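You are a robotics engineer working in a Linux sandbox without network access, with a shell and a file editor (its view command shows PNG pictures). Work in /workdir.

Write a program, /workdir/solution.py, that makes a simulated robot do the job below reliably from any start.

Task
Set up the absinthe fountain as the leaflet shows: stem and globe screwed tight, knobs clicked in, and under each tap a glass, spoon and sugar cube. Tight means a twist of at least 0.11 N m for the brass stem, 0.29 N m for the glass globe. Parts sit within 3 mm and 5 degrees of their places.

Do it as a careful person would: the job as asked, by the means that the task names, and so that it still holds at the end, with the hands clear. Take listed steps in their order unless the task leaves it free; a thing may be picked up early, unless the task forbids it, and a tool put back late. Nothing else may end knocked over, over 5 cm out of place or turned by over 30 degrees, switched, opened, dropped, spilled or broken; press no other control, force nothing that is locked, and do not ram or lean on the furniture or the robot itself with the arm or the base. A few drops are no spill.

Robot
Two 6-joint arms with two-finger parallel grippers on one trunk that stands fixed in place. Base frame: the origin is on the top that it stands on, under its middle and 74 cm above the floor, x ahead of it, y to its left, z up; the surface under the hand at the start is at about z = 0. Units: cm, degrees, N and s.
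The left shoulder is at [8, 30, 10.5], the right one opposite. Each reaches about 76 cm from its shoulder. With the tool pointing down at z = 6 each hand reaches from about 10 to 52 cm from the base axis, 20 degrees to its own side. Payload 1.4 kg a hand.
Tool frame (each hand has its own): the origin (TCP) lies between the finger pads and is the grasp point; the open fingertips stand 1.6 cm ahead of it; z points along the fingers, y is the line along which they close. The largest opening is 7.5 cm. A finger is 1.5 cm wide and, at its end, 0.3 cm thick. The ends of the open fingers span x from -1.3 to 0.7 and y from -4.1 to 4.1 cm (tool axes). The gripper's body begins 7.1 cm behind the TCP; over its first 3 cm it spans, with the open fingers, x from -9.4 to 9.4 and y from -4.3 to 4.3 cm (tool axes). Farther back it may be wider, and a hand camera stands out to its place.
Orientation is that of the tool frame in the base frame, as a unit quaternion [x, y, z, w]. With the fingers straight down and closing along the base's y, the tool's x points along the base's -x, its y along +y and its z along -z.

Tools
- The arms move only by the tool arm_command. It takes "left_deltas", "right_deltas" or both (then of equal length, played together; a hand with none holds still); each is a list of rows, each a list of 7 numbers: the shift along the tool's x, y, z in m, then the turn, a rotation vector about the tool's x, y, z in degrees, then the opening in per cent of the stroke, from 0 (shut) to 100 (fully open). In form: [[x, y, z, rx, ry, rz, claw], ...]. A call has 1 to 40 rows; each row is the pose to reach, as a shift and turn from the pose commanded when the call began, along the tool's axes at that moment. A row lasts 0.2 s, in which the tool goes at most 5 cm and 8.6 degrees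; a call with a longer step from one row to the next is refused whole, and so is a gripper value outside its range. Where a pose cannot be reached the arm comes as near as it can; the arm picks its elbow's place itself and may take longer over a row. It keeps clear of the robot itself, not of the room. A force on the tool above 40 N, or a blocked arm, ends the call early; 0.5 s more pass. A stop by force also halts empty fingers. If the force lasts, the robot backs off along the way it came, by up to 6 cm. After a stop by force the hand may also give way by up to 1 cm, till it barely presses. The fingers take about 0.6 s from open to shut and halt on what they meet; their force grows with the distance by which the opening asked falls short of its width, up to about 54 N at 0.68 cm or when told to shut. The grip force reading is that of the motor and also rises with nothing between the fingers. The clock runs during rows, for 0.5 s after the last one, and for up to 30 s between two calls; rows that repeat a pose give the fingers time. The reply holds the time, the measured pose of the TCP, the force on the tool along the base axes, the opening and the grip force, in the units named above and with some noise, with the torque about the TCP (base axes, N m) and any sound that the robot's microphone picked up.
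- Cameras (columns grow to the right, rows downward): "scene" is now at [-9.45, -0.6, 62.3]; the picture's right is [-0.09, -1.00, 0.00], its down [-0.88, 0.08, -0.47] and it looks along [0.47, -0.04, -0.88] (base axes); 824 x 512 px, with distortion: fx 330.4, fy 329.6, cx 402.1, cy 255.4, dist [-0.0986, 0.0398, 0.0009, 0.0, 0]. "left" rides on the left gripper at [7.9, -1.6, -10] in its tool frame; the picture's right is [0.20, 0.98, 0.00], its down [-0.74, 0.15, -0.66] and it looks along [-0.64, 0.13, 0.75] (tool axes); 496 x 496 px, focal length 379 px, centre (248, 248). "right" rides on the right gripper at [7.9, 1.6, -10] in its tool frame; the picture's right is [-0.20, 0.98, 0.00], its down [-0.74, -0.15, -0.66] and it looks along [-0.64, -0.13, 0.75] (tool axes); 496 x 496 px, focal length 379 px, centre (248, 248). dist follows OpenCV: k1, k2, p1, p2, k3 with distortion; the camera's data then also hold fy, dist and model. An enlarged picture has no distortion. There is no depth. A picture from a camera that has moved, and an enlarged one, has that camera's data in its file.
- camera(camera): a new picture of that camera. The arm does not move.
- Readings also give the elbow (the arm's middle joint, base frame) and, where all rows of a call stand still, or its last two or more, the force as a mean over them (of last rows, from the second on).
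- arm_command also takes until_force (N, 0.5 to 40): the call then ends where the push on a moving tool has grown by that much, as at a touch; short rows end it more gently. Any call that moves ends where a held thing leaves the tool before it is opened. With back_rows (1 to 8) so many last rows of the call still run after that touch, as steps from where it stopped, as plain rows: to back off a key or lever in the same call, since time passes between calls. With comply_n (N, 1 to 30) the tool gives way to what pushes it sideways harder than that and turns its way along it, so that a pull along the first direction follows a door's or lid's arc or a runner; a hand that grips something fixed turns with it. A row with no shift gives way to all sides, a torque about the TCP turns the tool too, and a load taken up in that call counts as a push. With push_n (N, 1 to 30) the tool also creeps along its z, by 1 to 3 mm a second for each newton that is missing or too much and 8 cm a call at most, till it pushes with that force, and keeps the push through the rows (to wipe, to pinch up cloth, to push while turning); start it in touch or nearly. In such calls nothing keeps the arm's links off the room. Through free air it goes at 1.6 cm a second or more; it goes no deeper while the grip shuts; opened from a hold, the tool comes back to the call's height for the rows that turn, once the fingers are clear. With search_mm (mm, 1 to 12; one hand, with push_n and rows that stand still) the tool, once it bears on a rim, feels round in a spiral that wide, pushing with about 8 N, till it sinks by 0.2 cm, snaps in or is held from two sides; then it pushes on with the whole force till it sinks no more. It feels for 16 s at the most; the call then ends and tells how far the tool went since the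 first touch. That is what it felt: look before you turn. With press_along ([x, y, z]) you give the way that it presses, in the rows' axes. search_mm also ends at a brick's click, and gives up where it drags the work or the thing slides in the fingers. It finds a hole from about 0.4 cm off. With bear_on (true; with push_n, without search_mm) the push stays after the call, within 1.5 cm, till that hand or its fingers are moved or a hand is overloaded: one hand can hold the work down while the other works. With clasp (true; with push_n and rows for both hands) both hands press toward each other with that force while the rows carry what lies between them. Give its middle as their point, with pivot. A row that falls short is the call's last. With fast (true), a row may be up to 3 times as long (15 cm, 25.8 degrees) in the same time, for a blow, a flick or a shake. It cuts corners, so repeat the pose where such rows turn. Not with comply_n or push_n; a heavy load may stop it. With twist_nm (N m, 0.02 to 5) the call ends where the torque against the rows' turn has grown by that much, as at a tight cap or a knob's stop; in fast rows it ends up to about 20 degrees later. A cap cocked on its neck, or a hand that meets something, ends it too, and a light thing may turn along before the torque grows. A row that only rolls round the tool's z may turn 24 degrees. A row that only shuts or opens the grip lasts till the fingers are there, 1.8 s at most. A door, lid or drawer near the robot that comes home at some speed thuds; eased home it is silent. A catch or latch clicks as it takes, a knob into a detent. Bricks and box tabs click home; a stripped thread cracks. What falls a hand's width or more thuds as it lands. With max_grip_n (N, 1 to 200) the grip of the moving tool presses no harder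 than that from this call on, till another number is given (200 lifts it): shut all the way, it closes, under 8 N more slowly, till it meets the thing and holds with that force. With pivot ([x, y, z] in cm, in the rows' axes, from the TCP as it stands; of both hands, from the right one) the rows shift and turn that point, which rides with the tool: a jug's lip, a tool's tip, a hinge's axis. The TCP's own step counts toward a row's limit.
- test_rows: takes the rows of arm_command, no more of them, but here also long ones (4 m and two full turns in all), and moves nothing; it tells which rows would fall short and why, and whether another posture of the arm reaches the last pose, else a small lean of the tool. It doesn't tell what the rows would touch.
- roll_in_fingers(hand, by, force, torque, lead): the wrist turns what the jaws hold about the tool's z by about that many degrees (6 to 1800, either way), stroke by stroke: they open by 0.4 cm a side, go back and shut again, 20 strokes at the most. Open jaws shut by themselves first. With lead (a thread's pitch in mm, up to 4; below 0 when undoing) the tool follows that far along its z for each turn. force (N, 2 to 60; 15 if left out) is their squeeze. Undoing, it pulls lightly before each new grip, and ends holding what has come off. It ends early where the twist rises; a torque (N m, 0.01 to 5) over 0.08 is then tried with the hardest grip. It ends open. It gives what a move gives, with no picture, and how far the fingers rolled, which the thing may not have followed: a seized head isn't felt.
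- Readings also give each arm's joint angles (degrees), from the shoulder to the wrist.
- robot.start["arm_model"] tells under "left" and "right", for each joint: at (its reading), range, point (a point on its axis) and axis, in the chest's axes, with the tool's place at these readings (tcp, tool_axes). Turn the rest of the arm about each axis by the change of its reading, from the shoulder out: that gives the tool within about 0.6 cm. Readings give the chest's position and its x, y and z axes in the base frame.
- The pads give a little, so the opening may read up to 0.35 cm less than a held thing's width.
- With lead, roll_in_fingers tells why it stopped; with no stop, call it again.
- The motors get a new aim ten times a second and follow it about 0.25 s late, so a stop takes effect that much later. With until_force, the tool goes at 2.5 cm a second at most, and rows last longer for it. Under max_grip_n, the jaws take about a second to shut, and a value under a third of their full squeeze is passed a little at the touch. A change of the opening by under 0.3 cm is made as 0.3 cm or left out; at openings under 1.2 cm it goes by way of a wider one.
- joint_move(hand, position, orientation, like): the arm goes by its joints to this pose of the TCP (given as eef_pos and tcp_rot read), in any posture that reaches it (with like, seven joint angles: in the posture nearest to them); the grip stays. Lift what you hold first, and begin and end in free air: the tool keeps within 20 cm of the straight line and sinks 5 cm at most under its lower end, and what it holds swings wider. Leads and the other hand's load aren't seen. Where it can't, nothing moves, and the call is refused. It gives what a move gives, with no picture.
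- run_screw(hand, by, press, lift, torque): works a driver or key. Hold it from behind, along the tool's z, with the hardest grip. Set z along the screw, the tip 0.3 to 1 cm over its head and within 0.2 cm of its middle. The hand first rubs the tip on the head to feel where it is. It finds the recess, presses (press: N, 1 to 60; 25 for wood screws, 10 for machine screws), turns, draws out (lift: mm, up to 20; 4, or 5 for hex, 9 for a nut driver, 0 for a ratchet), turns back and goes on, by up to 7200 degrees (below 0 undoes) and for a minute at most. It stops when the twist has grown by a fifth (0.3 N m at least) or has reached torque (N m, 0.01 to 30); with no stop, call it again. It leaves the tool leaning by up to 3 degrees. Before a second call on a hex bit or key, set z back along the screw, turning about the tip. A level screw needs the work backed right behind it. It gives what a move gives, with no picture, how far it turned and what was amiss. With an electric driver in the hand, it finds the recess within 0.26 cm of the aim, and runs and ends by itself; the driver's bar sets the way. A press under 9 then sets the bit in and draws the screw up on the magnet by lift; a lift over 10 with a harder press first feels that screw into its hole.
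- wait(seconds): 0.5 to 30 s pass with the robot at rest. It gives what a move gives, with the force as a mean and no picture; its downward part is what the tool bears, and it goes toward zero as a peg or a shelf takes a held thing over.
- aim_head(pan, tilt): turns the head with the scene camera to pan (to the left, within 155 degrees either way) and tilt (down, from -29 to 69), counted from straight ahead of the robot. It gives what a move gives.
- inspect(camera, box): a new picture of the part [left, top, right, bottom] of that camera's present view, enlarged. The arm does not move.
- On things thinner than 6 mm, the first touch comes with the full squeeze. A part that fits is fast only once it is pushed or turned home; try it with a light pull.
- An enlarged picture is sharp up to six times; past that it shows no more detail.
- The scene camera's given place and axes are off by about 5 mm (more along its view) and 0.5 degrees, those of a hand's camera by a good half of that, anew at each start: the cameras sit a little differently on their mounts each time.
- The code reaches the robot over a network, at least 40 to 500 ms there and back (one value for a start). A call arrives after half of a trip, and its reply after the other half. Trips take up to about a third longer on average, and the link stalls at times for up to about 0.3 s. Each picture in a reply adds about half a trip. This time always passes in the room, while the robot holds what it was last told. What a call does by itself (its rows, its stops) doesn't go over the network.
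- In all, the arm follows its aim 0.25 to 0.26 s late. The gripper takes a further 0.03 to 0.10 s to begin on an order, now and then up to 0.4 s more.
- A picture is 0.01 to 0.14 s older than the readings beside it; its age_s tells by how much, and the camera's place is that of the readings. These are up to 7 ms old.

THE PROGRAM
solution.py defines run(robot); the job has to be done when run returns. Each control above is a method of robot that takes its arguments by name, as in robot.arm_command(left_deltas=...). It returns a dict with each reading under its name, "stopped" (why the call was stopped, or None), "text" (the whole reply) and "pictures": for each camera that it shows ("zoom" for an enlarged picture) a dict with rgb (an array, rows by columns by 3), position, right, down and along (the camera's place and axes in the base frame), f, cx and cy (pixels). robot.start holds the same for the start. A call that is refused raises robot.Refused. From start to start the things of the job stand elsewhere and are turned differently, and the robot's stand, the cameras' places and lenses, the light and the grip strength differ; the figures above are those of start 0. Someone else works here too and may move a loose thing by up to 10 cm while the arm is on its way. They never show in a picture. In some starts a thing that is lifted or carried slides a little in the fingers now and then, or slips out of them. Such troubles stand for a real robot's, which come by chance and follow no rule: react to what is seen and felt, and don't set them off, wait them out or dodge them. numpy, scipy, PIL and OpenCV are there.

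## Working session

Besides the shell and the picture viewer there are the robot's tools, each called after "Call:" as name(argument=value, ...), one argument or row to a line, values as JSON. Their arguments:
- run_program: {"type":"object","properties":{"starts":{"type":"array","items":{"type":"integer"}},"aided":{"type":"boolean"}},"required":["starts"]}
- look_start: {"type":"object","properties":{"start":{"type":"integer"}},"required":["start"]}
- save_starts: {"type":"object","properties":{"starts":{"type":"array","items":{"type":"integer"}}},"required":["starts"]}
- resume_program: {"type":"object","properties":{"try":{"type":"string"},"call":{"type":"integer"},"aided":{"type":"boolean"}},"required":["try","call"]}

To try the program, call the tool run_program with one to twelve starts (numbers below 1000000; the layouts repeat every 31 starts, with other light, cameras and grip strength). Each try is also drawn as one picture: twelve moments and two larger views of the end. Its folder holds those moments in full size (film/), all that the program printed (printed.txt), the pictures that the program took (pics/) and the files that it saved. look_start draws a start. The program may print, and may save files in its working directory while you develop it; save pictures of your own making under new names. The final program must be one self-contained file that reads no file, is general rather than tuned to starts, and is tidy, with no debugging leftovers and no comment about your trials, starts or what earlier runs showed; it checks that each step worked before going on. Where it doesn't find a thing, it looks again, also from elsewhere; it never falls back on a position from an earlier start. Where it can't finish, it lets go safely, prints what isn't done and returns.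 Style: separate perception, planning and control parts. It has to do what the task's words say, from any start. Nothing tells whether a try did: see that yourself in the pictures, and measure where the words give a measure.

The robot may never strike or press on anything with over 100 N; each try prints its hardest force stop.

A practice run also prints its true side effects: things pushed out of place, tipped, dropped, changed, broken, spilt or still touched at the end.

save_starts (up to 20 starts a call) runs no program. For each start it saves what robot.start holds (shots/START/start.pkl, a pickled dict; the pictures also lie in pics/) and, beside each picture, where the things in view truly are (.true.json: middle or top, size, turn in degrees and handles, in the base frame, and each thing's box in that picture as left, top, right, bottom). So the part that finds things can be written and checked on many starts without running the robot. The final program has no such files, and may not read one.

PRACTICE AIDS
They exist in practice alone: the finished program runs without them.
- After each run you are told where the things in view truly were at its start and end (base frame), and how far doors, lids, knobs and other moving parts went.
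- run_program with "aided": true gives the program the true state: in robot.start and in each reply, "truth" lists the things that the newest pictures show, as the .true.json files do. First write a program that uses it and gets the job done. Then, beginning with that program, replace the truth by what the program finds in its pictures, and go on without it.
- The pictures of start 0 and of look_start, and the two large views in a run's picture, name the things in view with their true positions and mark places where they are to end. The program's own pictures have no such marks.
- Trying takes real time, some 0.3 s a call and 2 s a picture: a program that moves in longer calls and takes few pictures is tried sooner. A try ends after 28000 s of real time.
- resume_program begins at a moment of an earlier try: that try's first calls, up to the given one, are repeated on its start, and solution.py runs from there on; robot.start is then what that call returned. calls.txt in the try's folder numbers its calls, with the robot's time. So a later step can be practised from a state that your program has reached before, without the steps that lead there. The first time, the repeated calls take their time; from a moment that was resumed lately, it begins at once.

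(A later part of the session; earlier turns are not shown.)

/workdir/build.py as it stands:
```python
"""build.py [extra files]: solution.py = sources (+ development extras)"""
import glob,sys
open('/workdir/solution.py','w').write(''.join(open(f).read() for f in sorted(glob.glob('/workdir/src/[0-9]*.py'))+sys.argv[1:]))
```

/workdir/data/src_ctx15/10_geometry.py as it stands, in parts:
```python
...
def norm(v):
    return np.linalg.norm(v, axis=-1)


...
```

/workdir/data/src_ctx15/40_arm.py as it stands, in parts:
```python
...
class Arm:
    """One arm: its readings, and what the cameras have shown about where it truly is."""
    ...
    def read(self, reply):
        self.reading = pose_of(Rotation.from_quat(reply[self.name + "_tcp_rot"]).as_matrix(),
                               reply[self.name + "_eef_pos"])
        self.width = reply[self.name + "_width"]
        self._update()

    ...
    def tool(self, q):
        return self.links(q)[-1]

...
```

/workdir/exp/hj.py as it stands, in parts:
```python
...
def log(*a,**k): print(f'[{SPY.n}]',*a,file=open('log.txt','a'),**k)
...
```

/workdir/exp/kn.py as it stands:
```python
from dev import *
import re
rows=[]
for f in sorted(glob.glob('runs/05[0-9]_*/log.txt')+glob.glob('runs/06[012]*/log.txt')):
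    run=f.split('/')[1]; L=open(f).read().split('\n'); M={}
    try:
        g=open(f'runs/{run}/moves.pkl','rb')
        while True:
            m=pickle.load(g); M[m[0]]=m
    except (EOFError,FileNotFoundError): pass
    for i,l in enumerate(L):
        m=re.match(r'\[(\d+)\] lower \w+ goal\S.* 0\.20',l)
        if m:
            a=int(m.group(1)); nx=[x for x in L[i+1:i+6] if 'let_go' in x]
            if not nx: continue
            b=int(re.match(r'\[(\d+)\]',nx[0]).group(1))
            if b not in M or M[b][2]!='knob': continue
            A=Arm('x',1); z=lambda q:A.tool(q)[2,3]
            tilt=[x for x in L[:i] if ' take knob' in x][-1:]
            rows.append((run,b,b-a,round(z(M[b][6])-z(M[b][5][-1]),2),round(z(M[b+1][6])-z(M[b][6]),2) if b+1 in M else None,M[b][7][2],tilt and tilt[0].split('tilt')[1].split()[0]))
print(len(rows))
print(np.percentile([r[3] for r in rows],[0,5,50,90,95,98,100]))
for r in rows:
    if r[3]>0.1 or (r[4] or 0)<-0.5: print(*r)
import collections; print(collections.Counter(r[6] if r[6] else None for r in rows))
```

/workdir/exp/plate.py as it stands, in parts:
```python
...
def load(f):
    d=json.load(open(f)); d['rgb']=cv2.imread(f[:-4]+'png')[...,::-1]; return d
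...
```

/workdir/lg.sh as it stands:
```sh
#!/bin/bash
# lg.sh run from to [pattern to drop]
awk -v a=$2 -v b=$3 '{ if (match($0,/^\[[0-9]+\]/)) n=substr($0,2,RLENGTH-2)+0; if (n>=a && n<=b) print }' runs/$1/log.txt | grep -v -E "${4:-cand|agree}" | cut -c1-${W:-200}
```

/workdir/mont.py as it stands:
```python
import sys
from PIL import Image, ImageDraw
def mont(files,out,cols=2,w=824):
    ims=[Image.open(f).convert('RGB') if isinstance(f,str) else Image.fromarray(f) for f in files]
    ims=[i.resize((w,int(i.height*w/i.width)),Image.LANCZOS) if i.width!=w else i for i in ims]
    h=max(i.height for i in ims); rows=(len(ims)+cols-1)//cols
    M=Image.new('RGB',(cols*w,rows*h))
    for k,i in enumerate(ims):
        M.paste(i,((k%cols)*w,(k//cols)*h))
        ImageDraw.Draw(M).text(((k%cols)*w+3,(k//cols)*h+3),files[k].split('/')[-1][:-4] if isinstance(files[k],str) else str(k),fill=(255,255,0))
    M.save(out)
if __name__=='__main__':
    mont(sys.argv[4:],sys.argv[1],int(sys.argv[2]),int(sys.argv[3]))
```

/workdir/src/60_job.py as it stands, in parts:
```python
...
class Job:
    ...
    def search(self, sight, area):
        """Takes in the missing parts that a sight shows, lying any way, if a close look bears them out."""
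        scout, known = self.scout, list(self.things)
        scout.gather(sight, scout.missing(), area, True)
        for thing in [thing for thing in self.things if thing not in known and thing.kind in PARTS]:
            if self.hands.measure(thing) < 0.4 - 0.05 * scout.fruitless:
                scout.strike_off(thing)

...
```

```bash
cd /workdir && W=170 ./lg.sh 065_start101 565 925 'agree|cand|revise|  fit' | grep -v -E "ease" | cut -c1-150 | head -120; ./py exp/kn.py | head -5 >/dev/null
```

```text
[565] == PLACE knob cpu 1
[567] park left
[568] take knob[ 23.7 -11.2   0.9] right tilt 62 at [-0.9  0.   3.2]
[568] reach knob[ 23.7 -11.2   0.9] right tilt 62 at [-0.9  0.   3.2] 
[577]    width 1.65
[580] carry right goal[32.2 19.5 17.3]
[582] pin_in right goal[32.2 19.5 17.3] 
[582] line_up right goal[32.2 19.5 17.3] 1.70  0.05
[603] lower right goal[32.3 19.9 17.3] 1.70
[606] lower right goal[32.3 19.9 17.3] 1.20
[610] lower right goal[32.3 19.9 17.3] 0.70
[615] lower right goal[32.3 19.9 17.3] 0.20
[621]       OFF [-0.05 -0.06 -1.2 ] dq [-0.   0.4  1.3 -0.6 -0.2  0.1] knob
[622]       OFF [-0.09 -0.21 -1.12] dq [-0.1  0.6  0.2  1.2 -0.1  0.1] knob
[623]       OFF [-0.06 -0.24 -1.06] dq [-0.1  0.8 -0.5  2.   0.   0.1] knob
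[624]       OFF [-0.11 -0.21 -1.02] dq [-0.   0.7 -0.3  1.8  0.   0.2] knob
[625] line_up right goal[32.1 19.5 17.3] 1.70  0.05
[661] lower right goal[31.9 19.1 17.3] 1.70
[665] lower right goal[31.9 19.1 17.3] 1.20
[670] lower right goal[31.9 19.1 17.3] 0.70
[675] lower right goal[31.9 19.1 17.3] 0.20
[680] let_go right
[681]       OFF [ 0.38 -1.1  -1.39] dq [-0.3 -0.1  0.8  2.4  2.  -0.2] knob
[682] click knob[32.1 19.5 19.2] 
[682] park right
[683] reach knob[32.1 19.5 19.2] left tilt 24 at [0.3 0.6 5.6] 
[696] NOTE ['heard: snap']
[699] let_go left
[703] examine cube
[703] close_views cube[32.5  2.  13.2] 
[703] park right
[709]   -> True [0.25 0.5 ] None
[709]
        REVIEW
        stem [ 0.04 -0.01  0.  ]0.3
        glass [-0.01  0.05 -0.01]0.2
        glass [ 0.01 -0.08 -0.01]0.3
        spoon [0.01 0.21 0.04]0.2
        spoon [-0.05 -0.11  0.02]0.8
        cube [-0.17  0.18  0.01]0.5
        cube [-0.09  0.   -0.  ]0.4
        crossarm [-0.01  0.04  0.04]0.8
        knob [-0.01 -0.04  0.05]0.0
[709] == PLACE knob cpu 25
[710] park right
[710] take knob[42.3 12.4  0.9] left tilt 98 at [-1.   0.   2.6]
[710] reach knob[42.3 12.4  0.9] left tilt 98 at [-1.   0.   2.6] 
[718]    width 1.65
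[719]       OFF [-0.23  0.2  -0.98] dq [ 0.1  0.7  1.3 -1.   0.   0.1] knob
[722] carry left goal[32.5  4.5 17.3]
[724] pin_in left goal[32.5  4.5 17.3] 
[724] line_up left goal[32.5  4.5 17.3] 1.70  0.05
[754] lower left goal[33.   4.3 17.4] 1.70
[759] lower left goal[33.   4.3 17.4] 1.20
[762] lower left goal[33.   4.3 17.4] 0.70
[767] lower left goal[33.   4.3 17.4] 0.20
[773]       OFF [ 0.1  -0.06 -1.25] dq [ 0.2  0.9  0.4  1.1  0.2 -0.2] knob
[774]       OFF [ 0.05 -0.01 -1.21] dq [ 0.1  0.7  0.4  1.2  0.1 -0.2] knob
[775]       OFF [-0.15 -0.02 -1.15] dq [-0.5  0.   0.2  2.4 -0.7 -0.3] knob
[777] line_up left goal[32.6  4.5 17.4] 1.70  0.05
[791] lower left goal[32.   4.6 17.4] 1.70
[796] lower left goal[32.   4.6 17.4] 1.20
[801] lower left goal[32.   4.6 17.4] 0.70
[804] lower left goal[32.   4.6 17.4] 0.20
[809] let_go left
[811] click knob[32.4  4.5 19.4] 
[811] park right
[811] reach knob[32.4  4.5 19.4] left tilt 28 at [0.3 0.7 5.5] 
[820] NOTE ['heard: snap']
[823] let_go left
[827] examine cube
[827] close_views cube[32.5  2.  13.2] 
[827] park right
[833]   -> False [0.28 0.76] None
[833] examine crossarm
[833] close_views crossarm[32.3 12.  17.8] 
[833] park left
[840]   -> False [0.1  2.04] None
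[840]
        REVIEW
        stem [0.01 0.01 0.02]0.3
        glass [-0.01  0.08 -0.01]0.3
        glass [ 0.   -0.08 -0.01]0.4
        spoon [-0.01  0.24  0.05]0.2
        spoon [-0.07 -0.11  0.03]0.7
        cube! [-0.18  0.22  0.02]2.6
        cube [-0.1   0.01 -0.  ]1.1
        crossarm! [0.07 0.06 0.05]2.0
        knob [0.07 0.32 0.06]0.0
        knob [ 0.07 -0.21  0.06]0.1
[840] == PLACE cube cpu 54
[840] park left
[840] take cube[32.5  2.  13.2] right tilt 60 at [-1.   0.   1.6] 0.60 
[840] reach cube[32.5  2.  13.2] right tilt 60 at [-1.   0.   1.6] 
[850]    width 1.57
[853] set_down right goal[32.6  2.2 12.3]  0.10
[853] line_up right goal[32.6  2.2 12.3] 0.70  0.08
[862] lower right goal[32.6  2.2 12.3] 0.10
[865] let_go right 
[869] examine cube
[869] close_views cube[32.5  1.9 13.2] 
[869] park right
[876]   -> False [0.32 0.49] None
[876] examine crossarm
[876] close_views crossarm[32.3 12.1 17.8] 
[876] park left
[883]   -> False [0.09 2.08] None
[883]
        REVIEW
        stem [ 0.01  0.02 -0.01]0.3
        glass [-0.01  0.07 -0.01]0.3
        glass [-0.01 -0.08  0.  ]0.4
        spoon [-0.01  0.23  0.03]0.2
        spoon [-0.07 -0.11  0.03]0.7
        cube! [-0.24  0.21 -0.  ]0.5
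        cube [-0.11  0.01 -0.  ]1.4
        crossarm! [0.07 0.05 0.03]2.1
        knob [0.07 0.32 0.05]0.0
        knob [ 0.07 -0.23  0.05]0.1
[883]   ^ at fill
```

```bash
cd /workdir && W=400 ./lg.sh 065_start101 826 833 'agree|cand' | cut -c1-420; ls runs/065_start101/fits | awk -F. '$1>=826 && $1<=876' | tr '\n' ' '; python - <<'E'
import cv2,numpy as np
ims=[cv2.imread(f'runs/065_start101/fits/{n}.jpg') for n in ('0827','0833','0876')]
w=max(i.shape[1] for i in ims)
cv2.imwrite('/tmp/t.png',np.vstack([np.pad(i,((0,0),(0,w-i.shape[1]),(0,0))) for i in ims]))
E
```

```text
[827]    fit 2.5s base 0.78/0.00 mv 0.04,0.1; stem 0.42/0.78 mv 0.04,0.1; glass 0.68/0.87 mv 0.06,0.1; glass 0.67/0.00 mv 0.04,0.1; spoon 0.73/0.75 mv 0.08,0.2; spoon 0.75/0.00 mv 0.03,0.1; cube 0.68/0.63 mv 0.09,1.0; cube 0.66/0.00 mv 0.04,0.2; crossarm 0.74/0.72 mv 0.05,0.2; knob 0.72/0.73 mv 0.04,0.2; knob 0.76/0.00 mv 0.07,0.2; tool [-0.04 -0.01 -0.07 -0.03  0.1   0.1 ]
[827]     revise stem 0.57 seen 0.53 MOVED 0.00,0.1 
[827]     revise glass 0.73 seen 0.96 MOVED 0.04,0.3 
[827]     revise glass 0.69 seen 0.83 MOVED 0.00,0.0 
[827]     revise spoon 0.74 seen 1.17 MOVED 0.01,0.1 
[827]     revise spoon 0.77 seen 0.81 MOVED 0.01,0.1 
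[827]     revise cube 0.65 seen 2.00 MOVED 0.00,0.0 
[827]     revise cube 0.66 seen 1.00 MOVED 0.00,0.0 
[827]     revise crossarm 0.75 seen 1.25 MOVED 0.08,0.3 
[827]     revise knob 0.73 seen 1.66 MOVED 0.08,0.3 
[827]     revise knob 0.77 seen 0.83 MOVED 0.06,0.1 
[827] examine cube
[827] close_views cube[32.5  2.  13.2] 
[827] park right
[829]    fit 0.6s base 0.86 mv 0.00,0.1; stem 0.78 mv 0.01,0.1; glass 0.64 mv 0.02,0.0; glass 0.00 mv 0.00,0.1; spoon 0.74 mv 0.01,0.1; spoon 0.00 mv 0.01,0.1; cube 0.00 mv 0.01,0.1; crossarm 0.74 mv 0.03,0.1; knob 0.77 mv 0.04,0.1; knob 0.00 mv 0.02,0.1; tool [-0.06  0.02 -0.05  0.   -0.02  0.07]
[832]    fit 1.5s base 0.86 mv 0.00,0.1; stem 0.73 mv 0.01,0.1; glass 0.70 mv 0.01,0.1; glass 0.68 mv 0.02,0.0; spoon 0.70 mv 0.02,0.1; spoon 0.69 mv 0.01,0.1; cube 0.63 mv 0.02,0.1; crossarm 0.73 mv 0.03,0.1; knob 0.81 mv 0.03,0.1; knob 0.67 mv 0.04,0.1; tool [-0.05  0.1  -0.05  0.01 -0.02  0.14]
[833]    fit 1.5s base 0.00/0.00 mv 0.00,0.1; stem 0.00/0.00 mv 0.00,0.1; glass 0.83/0.84 mv 0.01,0.1; glass 0.00/0.00 mv 0.01,0.1; spoon 0.71/0.71 mv 0.02,0.1; spoon 0.00/0.00 mv 0.02,0.1; cube 0.00/0.00 mv 0.02,0.1; crossarm 0.75/0.67 mv 0.02,0.1; knob 0.76/0.00 mv 0.02,0.1; knob 0.00/0.00 mv 0.02,0.1; cube 0.65/0.67 mv 0.01,0.7;
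[833]     revise cube 0.67 seen 2.00 MOVED 0.00,0.0 
[833]   -> False [0.28 0.76] None
[833] examine crossarm
[833] close_views crossarm[32.3 12.  17.8] 
[833] park left
0827.jpg 0829.jpg 0832.jpg 0833.jpg 0836.jpg 0839.jpg 0840.jpg 0843.jpg 0853.jpg 0855.jpg 0862.jpg 0869.jpg 0872.jpg 0875.jpg 0876.jpg 
```

View /tmp/t.png

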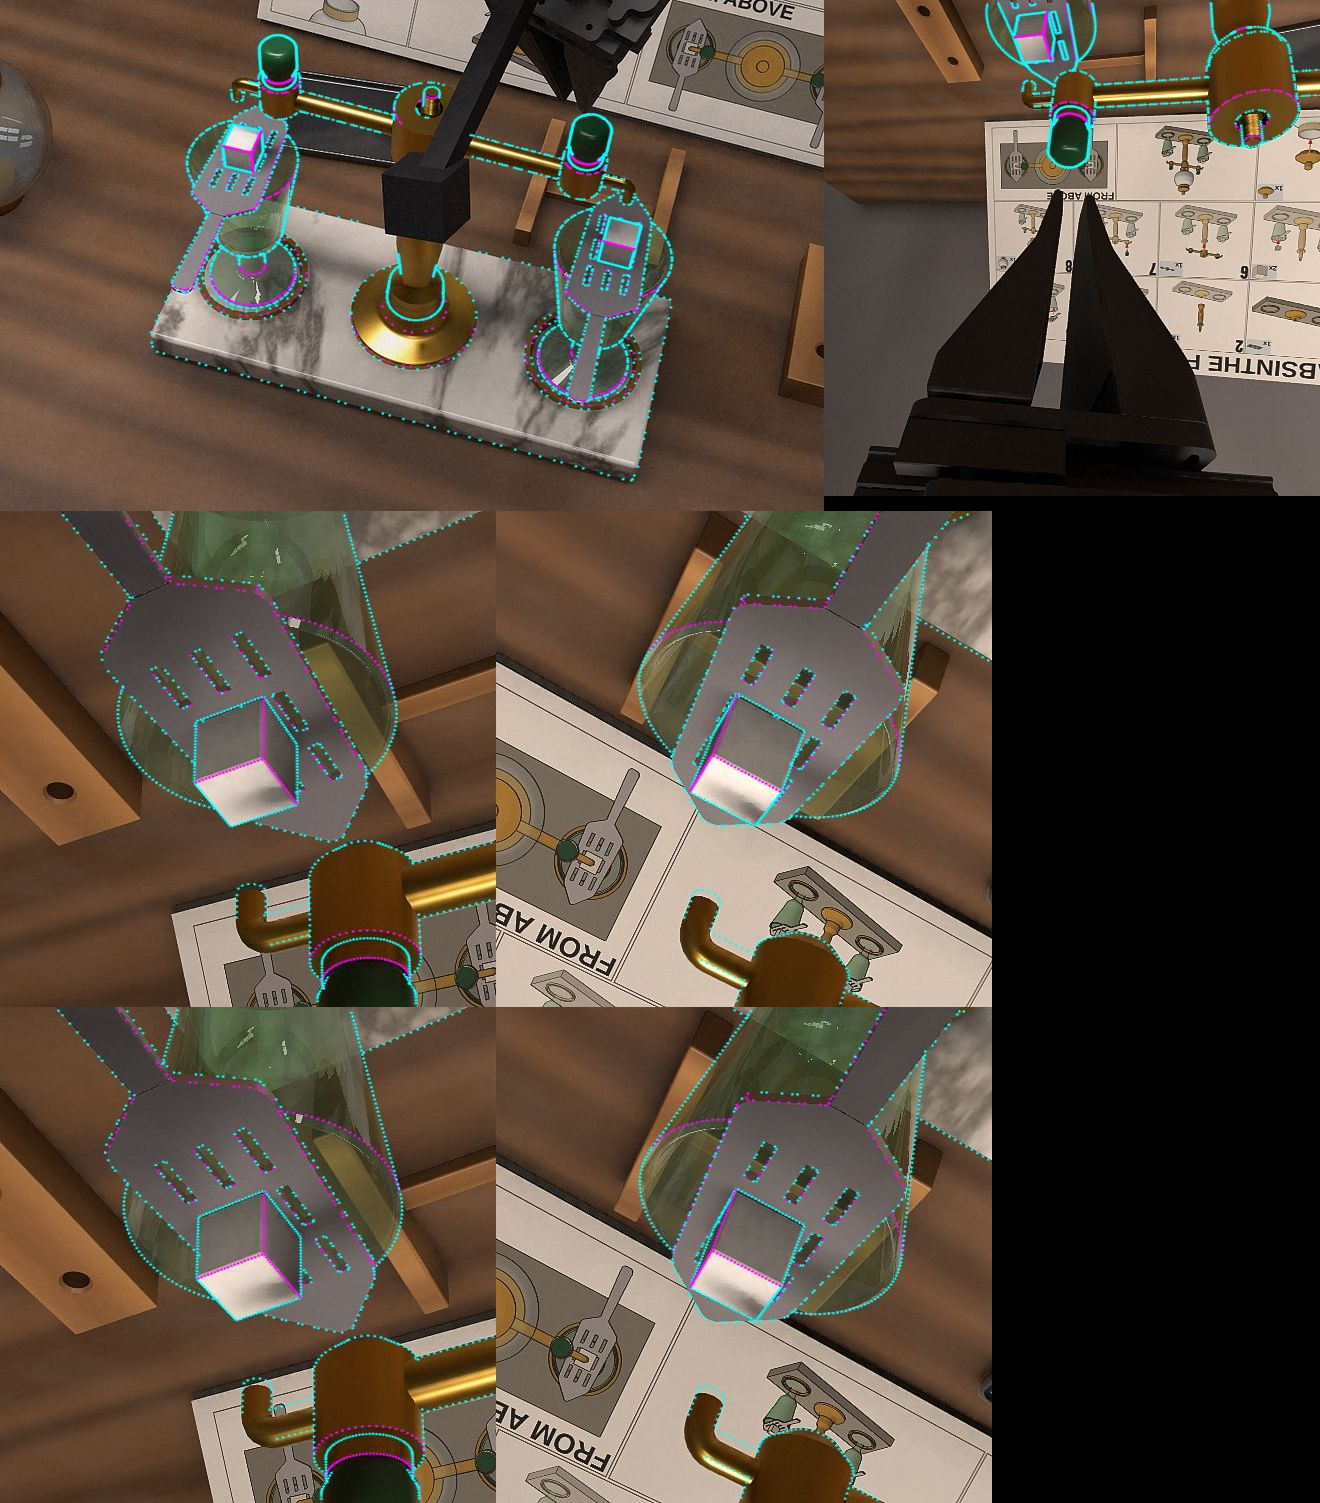

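```bash
cd /workdir && cat > exp/aj.py <<'E'
import glob,re,numpy as np,collections
np.set_printoptions(precision=2,suppress=True,linewidth=200)
for f in sorted(glob.glob('runs/0[4-6]*/log.txt')):
    T=open(f).read()
    R=[(m.start(),m.group(1)) for m in re.finditer(r'REVIEW\n((?:        .*\n)+)',T)]
    for m in re.finditer(r'\[(\d+)\] take (glass|spoon|cube)\S* ?[^\n]*tilt (\d+)[^\n]* 0\.60',T):
        b=[r for p,r in R if p<m.start()][-1:]; a=[r for p,r in R if p>m.start()]
        if not b or not a: continue
        L=[l.strip() for l in b[0].strip().split('\n') if l.strip().startswith(m.group(2))]
        idx=[i for i,l in enumerate(L) if '!' in l]
        if not idx: continue
        get=lambda r:([l.strip() for l in r.strip().split('\n') if l.strip().startswith(m.group(2))]+['-']*2)[idx[0]]
        xy=lambda l:' '.join(re.search(r'\[([^\]]*)\]',l).group(1).split()[:2])+('!' if '!' in l else '') if '[' in l else l
        print(f.split('/')[1],m.group(1),m.group(2),'tilt',m.group(3),'|',xy(L[idx[0]]),'->',' ; '.join(xy(get(r)) for r in a[:3]))
E
python exp/aj.py; tail -14 runs/065_start101/log.txt | cut -c1-100
```

```text
042_start3 399 cube tilt 34 | -0. -0.01! -> 0.02 0.06 ; 0.07 0.08 ; 0.03 0.08
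042_start5 382 glass tilt 24 | -0.14 0.16! -> -0.04 0.19 ; -0.04 0.15 ; -0.04 0.1
042_start5 418 spoon tilt 12 | -0.61 1.31! -> 0.11 -0.03 ; 0.1 -0.06 ; 0.1 -0.03
042_start5 488 cube tilt 12 | 0.34 0.07! -> 0.04 0.1 ; 0. 0.12 ; -0.02 0.16
046_start6 373 cube tilt 12 | 0.45 0.25! -> -0.1 0.08
047_start10 312 spoon tilt 24 | 0.19 0.07! -> -0.15 0.01 ; -0.16 0.06 ; -0.2 -0.01
047_start10 438 cube tilt 12 | -0.07 -0.1! -> -0.06 -0.07 ; 0.09 -0.03! ; 0.13 -0.06!
047_start10 510 cube tilt 12 | 0.09 -0.03! -> 0.13 -0.06! ; 0.02 -0.03 ; 0.09 -0.06
047_start10 549 cube tilt 12 | 0.13 -0.06! -> 0.02 -0.03 ; 0.09 -0.06 ; 0.21 0.28!
047_start10 587 cube tilt 12 | 0.03 -0.! -> 0.07 -0. ; 0.08 0.01 ; 0.09 0.
047_start9 389 cube tilt 12 | -0.25 -0.05! -> -0.08 -0.06 ; -0.1 -0.08 ; -0.11 -0.07
049_start10 314 glass tilt 24 | -0.06 -0.22! -> -0.13 0.09 ; -0.14 0.05 ; -0.15 0.09
049_start12 398 cube tilt 12 | -0.12 0.19! -> -0. -0.03 ; 0.02 -0.01 ; 0. -0.06
049_start14 385 spoon tilt 12 | -0.08 0.19! -> -0.01 -0.14 ; -0.02 -0.17 ; -0.03 -0.19
049_start3 316 spoon tilt 24 | -0.11 -0.15! -> -0.01 -0.07 ; 0.08 -0.08 ; 0.08 -0.08
049_start3 420 cube tilt 12 | 0.52 -0.12! -> -0.04 0.1 ; -0.02 0.07 ; -0.06 0.08
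049_start7 327 cube tilt 12 | -0.32 0.18! -> -0.04 -0.07 ; -0.02 -0.04 ; -0.06 -0.03
050_start6 342 cube tilt 12 | -0.26 0.04! -> -0.05 0.05 ; -0. -0.01 ; 0.05 -0.
050_start6 723 spoon tilt 12 | 0.01 0.28! -> 0.02 -0.1 ; -0.01 -0.11 ; -0.01 -0.15
056_start25 439 spoon tilt 33 | -0.18 0.12! -> -0.09 -0.02 ; -0.03 0.08 ; 0.01 -0.06
058_start55 468 cube tilt 12 | -0.63 0.1! -> 0.06 -0.11! ; 0.18 -0.09! ; 0.11 0.01
058_start55 516 cube tilt 12 | 0.06 -0.11! -> 0.18 -0.09! ; 0.11 0.01 ; 0.14 -0.08
058_start55 557 cube tilt 12 | 0.18 -0.09! -> 0.11 0.01 ; 0.14 -0.08 ; 0.06 -0.05
058_start55 589 cube tilt 12 | 0.08 0.14! -> 0.16 -0.06 ; 0.14 -0.02 ; 0.1 -0.01
058_start55 934 spoon tilt 24 | 0.2 0.16! -> -0.06 -0.08 ; -0.08 -0.17 ; -0.08 -0.06
058_start55 1002 cube tilt 68 | -0.25 -0.21! -> -0.02 -0.15 ; 0. -0.21 ; 0.05 -0.17
060_start94 456 cube tilt 12 | 0.22 -0.04! -> 0.01 -0.04 ; 0.03 -0.06 ; 0. -0.08
060_start95 398 cube tilt 24 | -0.23 -0.06! -> 0.08 0.09 ; -0.02 0.09 ; -0. 0.1
061_start100 322 spoon tilt 24 | 0.08 0.12! -> 0.19 -0.24! ; 0.11 -0.04 ; 0.01 -0.1
061_start100 366 spoon tilt 24 | 0.19 -0.24! -> 0.11 -0.04 ; 0.01 -0.1 ; 0.04 -0.06
061_start100 497 cube tilt 12 | -0.23 0.06! -> -0.01 -0.1 ; -0.06 -0.07 ; -0.03 -0.06
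061_start101 234 glass tilt 24 | 0.28 0.05! -> -0.03 0.08 ; -0.03 0.07 ; -0. 0.06
061_start101 529 spoon tilt 24 | -0.19 -0.16! -> -0.14 -0.14 ; -0.03 0.06
061_start103 471 cube tilt 12 | -0.27 0.05! -> 0.01 -0.02 ; 0.05 -0.06 ; 0.04 -0.05
061_start99 360 cube tilt 12 | -0.35 -0.! -> 0.04 -0.14 ; 0.07 -0.15 ; 0.09 -0.15
064_start101 934 spoon tilt 24 | -0.09 0.25! -> -0.01 -0.12 ; -0.02 -0.18 ; -0.04 -0.15
064_start101 978 cube tilt 68 | -0. -0.32! -> -0.11 -0.16 ; -0.11 -0.16
065_start101 840 cube tilt 60 | -0.18 0.22! -> -0.24 0.21! ; 0.02 0.12 ; 0.01 0.1
065_start101 883 cube tilt 60 | -0.24 0.21! -> 0.02 0.12 ; 0.01 0.1 ; 0.06 0.11
        stem [0.   0.01 0.02]0.3
        glass [-0.02  0.06 -0.01]0.3
        glass [ 0.01 -0.09  0.  ]0.5
        spoon [-0.01  0.22  0.02]0.2
        spoon [-0.06 -0.09  0.03]0.7
        cube [0.02 0.16 0.01]0.3
        cube [-0.09  0.04 -0.  ]1.7
        crossarm [0.01 0.04 0.02]0.4
        knob [-0.    0.02  0.07]0.1
        knob [0.02 0.04 0.05]0.1
        globe [ 0.04  0.02 -0.03]0.1
        lid [ 0.1   0.05 -0.05]0.4
[1098] park left
[1098] park right
```

```bash
cd /workdir && cat > exp/lg2.py <<'E'
from dev import *
import re,collections
D=collections.defaultdict(list); A=Arm('x',1)
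for f in sorted(glob.glob('runs/05[0-9]_*/log.txt')+glob.glob('runs/06[01]*/log.txt')):
    run=f.split('/')[1]; T=open(f).read(); M={}
    try:
        g=open(f'runs/{run}/moves.pkl','rb')
        while True:
            m=pickle.load(g); M[m[0]]=m
    except (EOFError,FileNotFoundError): pass
    for m in re.finditer(r'\[(\d+)\] let_go',T):
        r=M.get(int(m.group(1))+1)
        if r and r[2]:
            d=A.tool(r[6])[:3,3]-A.tool(r[4])[:3,3]; D[r[2]].append((norm(d[:2]),-d[2],run,r[0]))
for k,v in D.items():
    a=np.array([x[:2] for x in v]); print(k,len(v),'side',np.percentile(a[:,0],[50,90,100]),'down',np.percentile(a[:,1],[50,90,100]),[(x[2],x[3]) for x in v if x[0]>0.5 or x[1]>0.9][:5])
E
./py exp/lg2.py
```

```text
stem 25 side [0.4  0.56 0.63] down [-0.71 -0.03  0.12] [('059_start27', 83), ('059_start29', 145), ('060_start93', 289), ('060_start96', 86), ('061_start101', 90)]
glass 41 side [0.11 0.21 0.35] down [-0.03  0.03  0.15] []
spoon 49 side [0.07 0.16 0.51] down [0.02 0.13 0.56] [('061_start101', 458)]
cube 46 side [0.04 0.11 0.43] down [0.02 0.11 0.51] []
crossarm 19 side [0.37 0.54 0.7 ] down [-0.44 -0.28 -0.12] [('058_start25', 473), ('059_start28', 439), ('060_start98', 394), ('061_start99', 467)]
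knob 43 side [0.06 0.12 0.2 ] down [0.01 0.14 0.44] []
globe 18 side [0.45 0.56 0.59] down [-1.32 -0.82 -0.59] [('059_start28', 659), ('060_start94', 753), ('060_start95', 674), ('061_start100', 833), ('061_start102', 690)]
lid 19 side [0.05 0.16 0.34] down [-0.01  0.04  0.32] []
```

```bash
cd /workdir && python build.py exp/hj.py && cp -r src data/src_066
```

```text
(no output)
```

Call:
run_program(
  starts=[132,135,131,134,105,106],
)

```text
start 132: the program ran to its end; ended at 1959 s after 919 calls; force stops 0; side effects: none; picture: runs/066_start132/film.png
truly, at the start (base frame, cm): marble base middle [32.7, 11.1, 2.6], turned -89.0 degrees; brass crossarm middle [42.3, -26.2, 1.5], turned 78.0 degrees; brass lid middle [28.5, 56.0, 1.9], turned -22.0 degrees; absinthe glass middle [19.7, 12.6, 5.0], turned -107.0 degrees; slotted spoon middle [43.1, 1.6, 1.7], turned 0.0 degrees; sugar cube middle [47.2, 22.1, 1.2], turned -88.0 degrees; absinthe glass middle [19.5, 44.7, 5.0], turned -75.0 degrees; slotted spoon middle [48.9, 1.6, 1.7], turned 0.0 degrees; sugar cube middle [47.7, 17.7, 1.2], turned -78.0 degrees; brass stem middle [15.6, -2.5, 1.5], turned 60.0 degrees; green tap knob middle [23.8, -12.0, 0.9], turned -147.0 degrees; green tap knob middle [42.3, 11.5, 0.9], turned -156.0 degrees; glass globe middle [34.5, 39.5, 5.6], turned -32.0 degrees; sugar dish middle [47.5, 19.9, 0.4], turned -83.0 degrees; small wooden block middle [40.5, -11.5, 1.0], turned 0.0 degrees; spoon rest middle [46.0, 2.9, 0.8], turned -90.0 degrees
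truly, at the end (base frame, cm): marble base middle [32.7, 11.1, 2.6], turned -89.0 degrees; brass crossarm middle [32.7, 11.1, 17.7], turned 92.0 degrees; brass lid middle [32.8, 11.2, 31.5], turned -112.0 degrees; absinthe glass middle [32.9, 1.3, 7.1], turned -104.0 degrees; slotted spoon middle [30.2, 20.8, 12.3], turned -89.0 degrees; sugar cube middle [33.0, 1.3, 13.2], turned -88.0 degrees; absinthe glass middle [32.3, 20.9, 7.1], turned -81.0 degrees; slotted spoon middle [30.7, 1.3, 12.3], turned -89.0 degrees; sugar cube middle [32.5, 20.8, 13.2], turned 1.0 degrees; brass stem middle [32.7, 11.1, 12.2], turned -118.0 degrees; green tap knob middle [32.4, 18.6, 19.0], turned -102.0 degrees; green tap knob middle [33.0, 3.6, 19.0], turned 162.0 degrees; glass globe middle [32.7, 11.1, 24.8], turned -124.0 degrees
stem@172 glass@204 glass@265 spoon@330 [362] examine spoon
[369]   -> False [0.39 0.16] None
Setback: the spoon is not quite in its place
[369]   ^ at fill
spoon@403 cube@435 cube@468 Setback: the crossarm is not where it was
[475]   ^ at fill>insert>bring>take>reach
[475] look again ['crossarm']
[483] still missing []
crossarm@533 knob@629 Setback: the globe is not where it was
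[630]   ^ at fill>insert>bring>keep_watch
[630] look again ['globe']
[656] still missing []
[720] examine crossarm
[726]   -> False [0.09 2.04] None
knob@726 crossarm@747 [861] examine spoon
[868]   -> True [0.24 0.25] None
globe@868 [904] examine spoon
[910]   -> True [0.23 0.3 ] None
lid@910 [912] examine spoon
[918]   -> True [0.23 0.27] None
The fountain is set up.

END calls 919 real 1547s cpu 313s sim 1958.5

start 135: the program ran to its end; ended at 1636 s after 914 calls; force stops 0; side effects: none; picture: runs/066_start135/film.png
truly, at the start (base frame, cm): marble base middle [23.2, -50.1, 2.6], turned 0.0 degrees; brass crossarm middle [12.1, -72.8, 1.5], turned 146.0 degrees; brass lid middle [53.3, -18.5, 1.9], turned 2.0 degrees; absinthe glass middle [28.3, -8.3, 5.0], turned -173.0 degrees; sugar cube middle [41.4, -29.5, 1.2], turned -63.0 degrees; absinthe glass middle [21.3, -34.8, 5.0], turned -119.0 degrees; slotted spoon middle [49.5, -57.5, 1.7], turned 1.0 degrees; sugar cube middle [43.7, -33.2, 1.2], turned -53.0 degrees; brass stem middle [31.9, -65.3, 1.5], turned 175.0 degrees; green tap knob middle [23.8, -90.4, 0.9], turned 73.0 degrees; green tap knob middle [13.8, -61.0, 0.9], turned -143.0 degrees; glass globe middle [26.3, -19.4, 5.6], turned -164.0 degrees; sugar dish middle [42.6, -31.4, 0.4], turned -58.0 degrees; black stand middle [29.5, 35.0, 1.6], turned -90.0 degrees; cocktail pick middle [41.5, 11.0, 6.9], turned 90.0 degrees; cocktail pick middle [37.5, 11.0, 6.9], turned 90.0 degrees
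truly, at the end (base frame, cm): marble base middle [23.2, -50.1, 2.6], turned 0.0 degrees; brass crossarm middle [23.2, -50.1, 17.7], turned -180.0 degrees; brass lid middle [23.1, -50.1, 31.5], turned -67.0 degrees; absinthe glass middle [13.4, -50.1, 7.1], turned 116.0 degrees; slotted spoon middle [13.5, -52.5, 12.3], turned 0.0 degrees; sugar cube middle [13.4, -50.2, 13.2], turned -90.0 degrees; absinthe glass middle [33.0, -50.2, 7.1], turned -176.0 degrees; slotted spoon middle [33.0, -52.7, 12.3], turned 0.0 degrees; sugar cube middle [33.0, -50.2, 13.2], turned 0.0 degrees; brass stem middle [23.2, -50.1, 12.2], turned -172.0 degrees; green tap knob middle [15.7, -50.1, 19.0], turned 176.0 degrees; green tap knob middle [30.7, -50.1, 19.0], turned 145.0 degrees; glass globe middle [23.2, -50.1, 24.8], turned 69.0 degrees
[42] look again ['crossarm', 'knob']
[106] still missing []
stem@248 glass@291 glass@329 spoon@364 spoon@411 [443] examine cube
[443]   -> False [0.22 0.38] None
Setback: the cube is not quite in its place
[443]   ^ at fill
[470] examine cube
[470]   -> False [0.23 1.89] None
Setback: the cube is not quite in its place
[470]   ^ at fill
cube@495 cube@533 crossarm@575 knob@639 Setback: a straight move is out of reach
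[644]   ^ at fill>insert>bring>take>reach>glide>line
[719] examine crossarm
[722]   -> False [0.12 1.4 ] None
knob@722 crossarm@741 globe@872 lid@905 [907] examine spoon
[913]   -> True [0.21 0.79] None
The fountain is set up.

END calls 914 real 1351s cpu 274s sim 1636.0

start 131: the program ran to its end; ended at 1412 s after 755 calls; force stops 0; side effects: none; picture: runs/066_start131/film.png
truly, at the start (base frame, cm): marble base middle [32.6, -18.8, 2.6], turned -90.0 degrees; brass crossarm middle [31.0, -55.5, 1.5], turned -168.0 degrees; brass lid middle [33.5, 19.5, 1.9], turned 158.0 degrees; absinthe glass middle [21.1, 0.3, 5.0], turned 22.0 degrees; slotted spoon middle [42.9, -26.9, 1.7], turned -11.0 degrees; sugar cube middle [44.8, -4.7, 1.2], turned -82.0 degrees; absinthe glass middle [20.6, 16.6, 5.0], turned -95.0 degrees; slotted spoon middle [48.6, -27.9, 1.7], turned -11.0 degrees; sugar cube middle [45.8, -8.9, 1.2], turned -72.0 degrees; green tap knob middle [14.7, -20.3, 0.9], turned -130.0 degrees; green tap knob middle [21.3, -30.0, 0.9], turned 19.0 degrees; glass globe middle [38.9, 8.5, 5.6], turned 178.0 degrees; spoon rest middle [46.0, -26.1, 0.8], turned -101.0 degrees; cocktail pick middle [37.5, 41.0, 6.9], turned 90.0 degrees; cocktail pick middle [41.5, 41.0, 6.9], turned 90.0 degrees; cocktail pick middle [33.5, 41.0, 6.9], turned 90.0 degrees
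truly, at the end (base frame, cm): marble base middle [32.6, -18.8, 2.6], turned -90.0 degrees; brass crossarm middle [32.6, -18.8, 17.7], turned -90.0 degrees; brass lid middle [32.6, -18.7, 31.5], turned 118.0 degrees; absinthe glass middle [32.5, -8.9, 7.1], turned 22.0 degrees; slotted spoon middle [30.2, -28.5, 12.3], turned -90.0 degrees; sugar cube middle [32.6, -9.1, 13.2], turned -90.0 degrees; absinthe glass middle [32.6, -28.6, 7.1], turned -162.0 degrees; slotted spoon middle [30.0, -8.9, 12.3], turned -90.0 degrees; sugar cube middle [32.5, -28.6, 13.2], turned -179.0 degrees; brass stem middle [32.6, -18.8, 12.2], turned -102.0 degrees; green tap knob middle [32.5, -26.3, 19.0], turned -150.0 degrees; green tap knob middle [32.6, -11.3, 19.0], turned -118.0 degrees; glass globe middle [32.6, -18.8, 24.8], turned 123.0 degrees
stem@171 glass@203 glass@254 spoon@284 spoon@320 cube@366 cube@408 crossarm@440 knob@511 [565] examine crossarm
[572]   -> False [0.09 1.45] None
knob@572 crossarm@595 [706] examine cube
[713]   -> True [0.16 0.68] None
globe@713 lid@753 The fountain is set up.

END calls 755 real 1244s cpu 270s sim None

start 134: the program ran to its end; ended at 1970 s after 922 calls; force stops 0; side effects: none; picture: runs/066_start134/film.png
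truly, at the start (base frame, cm): marble base middle [32.1, 2.1, 2.6], turned -85.0 degrees; brass crossarm middle [47.0, -32.7, 1.5], turned 170.0 degrees; brass lid middle [43.5, 20.7, 1.9], turned 91.0 degrees; absinthe glass middle [24.0, 23.9, 5.0], turned 120.0 degrees; slotted spoon middle [43.3, -10.0, 1.7], turned -1.0 degrees; sugar cube middle [47.6, 10.6, 1.2], turned -93.0 degrees; absinthe glass middle [10.1, 7.9, 5.0], turned -110.0 degrees; slotted spoon middle [49.1, -10.1, 1.7], turned -1.0 degrees; sugar cube middle [47.7, 6.2, 1.2], turned -83.0 degrees; brass stem middle [15.1, -12.8, 1.5], turned -98.0 degrees; green tap knob middle [29.6, -29.3, 0.9], turned 84.0 degrees; green tap knob middle [25.3, -17.6, 0.9], turned 167.0 degrees; glass globe middle [25.1, 36.0, 5.6], turned 16.0 degrees; small wooden block middle [40.5, -21.5, 1.0], turned 0.0 degrees; spoon rest middle [46.2, -8.7, 0.8], turned -91.0 degrees; sugar dish middle [47.6, 8.4, 0.4], turned -88.0 degrees
truly, at the end (base frame, cm): marble base middle [32.1, 2.1, 2.6], turned -85.0 degrees; brass crossarm middle [32.1, 2.1, 17.7], turned -84.0 degrees; brass lid middle [32.1, 2.1, 31.5], turned 64.0 degrees; absinthe glass middle [31.1, 11.8, 7.1], turned 123.0 degrees; slotted spoon middle [28.9, 11.6, 12.3], turned -84.0 degrees; sugar cube middle [31.2, 11.8, 13.2], turned -85.0 degrees; absinthe glass middle [33.0, -7.6, 7.1], turned -155.0 degrees; slotted spoon middle [30.6, -7.8, 12.3], turned -85.0 degrees; sugar cube middle [33.1, -7.6, 13.2], turned -84.0 degrees; brass stem middle [32.1, 2.1, 12.2], turned -105.0 degrees; green tap knob middle [32.9, -5.4, 19.0], turned -147.0 degrees; green tap knob middle [31.3, 9.5, 19.0], turned -178.0 degrees; glass globe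 middle [32.1, 2.1, 24.8], turned -23.0 degrees
stem@218 glass@254 glass@291 spoon@331 [360] examine spoon
[367]   -> False [0.21 0.14] None
spoon@368 spoon@396 cube@430 cube@479 crossarm@528 knob@585 [651] examine cube
[657]   -> True [0.1  2.05] None
[657] examine crossarm
[663]   -> False [0.04 1.68] None
knob@663 crossarm@688 [804] examine spoon
[811]   -> False [0.26 2.6 ] None
[811] examine cube
[817]   -> False [0.27 2.29] None
globe@817 [846] examine cube
[853]   -> False [0.2 0.8] None
[854] examine knob
[861]   -> True [0.02 0.09] None
spoon@861 cube@896 lid@920 The fountain is set up.

END calls 922 real 1495s cpu 298s sim None

start 105: the program ran to its end; ended at 1877 s after 826 calls; force stops 0; side effects: none; picture: runs/066_start105/film.png
truly, at the start (base frame, cm): marble base middle [22.7, -4.4, 2.6], turned 177.0 degrees; brass crossarm middle [31.5, -44.8, 1.5], turned -156.0 degrees; brass lid middle [37.5, 10.1, 1.9], turned 93.0 degrees; absinthe glass middle [47.6, 22.2, 5.0], turned -94.0 degrees; slotted spoon middle [42.6, -18.8, 1.7], turned -10.0 degrees; sugar cube middle [43.4, 1.6, 1.2], turned -102.0 degrees; absinthe glass middle [22.2, 15.1, 5.0], turned -151.0 degrees; slotted spoon middle [48.3, -19.8, 1.7], turned -10.0 degrees; sugar cube middle [42.9, -2.8, 1.2], turned -92.0 degrees; brass stem middle [20.1, -17.3, 1.5], turned 143.0 degrees; green tap knob middle [32.1, -24.1, 0.9], turned -112.0 degrees; green tap knob middle [32.1, -17.9, 0.9], turned -13.0 degrees; glass globe middle [24.6, 27.8, 5.6], turned 10.0 degrees; small wooden block middle [40.5, -31.5, 1.0], turned 0.0 degrees; spoon rest middle [45.7, -18.0, 0.8], turned -100.0 degrees; pick block middle [33.5, 51.0, 1.3], turned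 0.0 degrees
truly, at the end (base frame, cm): marble base middle [22.9, -4.8, 2.6], turned 179.0 degrees; brass crossarm middle [22.9, -4.9, 17.7], turned -1.0 degrees; brass lid middle [22.9, -4.9, 31.5], turned 70.0 degrees; absinthe glass middle [32.5, -5.2, 7.1], turned -171.0 degrees; slotted spoon middle [13.1, -2.2, 12.3], turned 178.0 degrees; sugar cube middle [13.1, -4.6, 13.2], turned -92.0 degrees; absinthe glass middle [13.1, -4.5, 7.1], turned -143.0 degrees; slotted spoon middle [32.6, -2.6, 12.3], turned 179.0 degrees; sugar cube middle [32.7, -5.2, 13.2], turned -91.0 degrees; brass stem middle [22.9, -4.8, 12.2], turned -96.0 degrees; green tap knob middle [15.4, -4.7, 19.0], turned 57.0 degrees; glass globe middle [22.9, -4.8, 24.8], turned -34.0 degrees
stem@180 Setback: the glass is not where it was
[202]   ^ at fill>insert>bring>take>reach
[202] look again ['glass']
[212] still missing []
glass@249 glass@283 spoon@320 [353] examine glass
[359]   -> True [0.15 0.12] None
spoon@361 cube@397 [424] examine cube
[431]   -> False [0.28 0.78] None
Setback: the cube is not quite in its place
[431]   ^ at fill
[458] examine cube
[464]   -> True [0.16 0.14] None
cube@464 crossarm@504 knob@567 [612] examine crossarm
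[619]   -> False [0.08 2.63] None
knob@619 crossarm@644 [766] examine glass
[773]   -> True [0.15 0.06] None
globe@773 [810] examine glass
[817]   -> True [0.15 0.12] None
lid@817 [819] examine glass
[825]   -> True [0.15 0.17] None
The fountain is set up.

END calls 826 real 1387s cpu 252s sim 1877.2

start 106: the program ran to its end; ended at 943 s after 488 calls; force stops 0; side effects: none; picture: runs/066_start106/film.png
truly, at the start (base frame, cm): marble base middle [18.7, 21.2, 2.6], turned -92.0 degrees; brass crossarm middle [40.4, -21.2, 1.5], turned 78.0 degrees; brass lid middle [55.6, 51.7, 1.9], turned -41.0 degrees; absinthe glass middle [34.5, 41.1, 5.0], turned 32.0 degrees; slotted spoon middle [42.1, 12.9, 1.7], turned -2.0 degrees; sugar cube middle [38.7, 29.5, 1.2], turned -79.0 degrees; absinthe glass middle [18.8, 46.7, 5.0], turned 114.0 degrees; slotted spoon middle [47.9, 12.7, 1.7], turned -2.0 degrees; sugar cube middle [39.9, 25.2, 1.2], turned -69.0 degrees; brass stem middle [29.9, -2.7, 1.5], turned 102.0 degrees; green tap knob middle [11.7, 3.5, 0.9], turned -78.0 degrees; green tap knob middle [30.3, 27.7, 0.9], turned 154.0 degrees; glass globe middle [24.8, 59.6, 5.6], turned -114.0 degrees; sugar dish middle [39.3, 27.4, 0.4], turned -74.0 degrees; spoon rest middle [45.1, 14.1, 0.8], turned -92.0 degrees; fountain leaflet middle [63.8, 24.1, 13.3], turned -92.0 degrees
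truly, at the end (base frame, cm): marble base middle [18.5, 26.6, 2.6], turned -92.0 degrees; brass crossarm middle [40.4, -21.2, 1.5], turned 78.0 degrees; brass lid middle [55.6, 51.7, 1.9], turned -41.0 degrees; absinthe glass middle [18.2, 16.8, 7.1], turned 6.0 degrees; slotted spoon middle [20.6, 16.7, 12.3], turned 88.0 degrees; sugar cube middle [18.2, 16.7, 13.2], turned -2.0 degrees; absinthe glass middle [18.8, 36.3, 7.1], turned 42.0 degrees; slotted spoon middle [21.2, 36.3, 12.3], turned 88.0 degrees; sugar cube middle [18.7, 36.3, 13.2], turned -2.0 degrees; brass stem middle [18.5, 26.6, 12.2], turned -92.0 degrees; green tap knob middle [11.7, 3.5, 0.9], turned -78.0 degrees; green tap knob middle [30.3, 27.7, 0.9], turned 154.0 degrees; glass globe middle [24.8, 59.6, 5.6], turned -114.0 degrees
Setback: the base is not where it was
[44]   ^ at fill>insert>bring>bring_out>calibrate
stem@219 glass@279 glass@310 spoon@371 spoon@402 cube@436 cube@470 Setback: no way was found to bring the crossarm to its place
[472]   ^ at fill>insert>bring
Setback: no way was found to bring the crossarm to its place
[474]   ^ at fill>insert>bring
Setback: no way was found to bring the crossarm to its place
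[476]   ^ at fill>insert>bring
Setback: no way was found to bring the crossarm to its place
[478]   ^ at fill>insert>bring
Setback: no way was found to bring the crossarm to its place
[480]   ^ at fill>insert>bring
Setback: no way was found to bring the crossarm to its place
[482]   ^ at fill>insert>bring
Setback: no way was found to bring the crossarm to its place
[484]   ^ at fill>insert>bring
Setback: no way was found to bring the crossarm to its place
[486]   ^ at fill>insert>bring
Setback: no way was found to bring the crossarm to its place
CRASH   File "solution.py", line 3126, in f
    if before: before(s,*a,**k)
               ~~~~~~^^^^^^^^^^
  File "solution.py", line 3172, in _rec
    if NSET>9: raise RuntimeError('too many setbacks')
               ^^^^^^^^^^^^^^^^^^^^^^^^^^^^^^^^^^^^^^^
RuntimeError: too many setbacks


END calls 488 real 844s cpu 224s sim None
```

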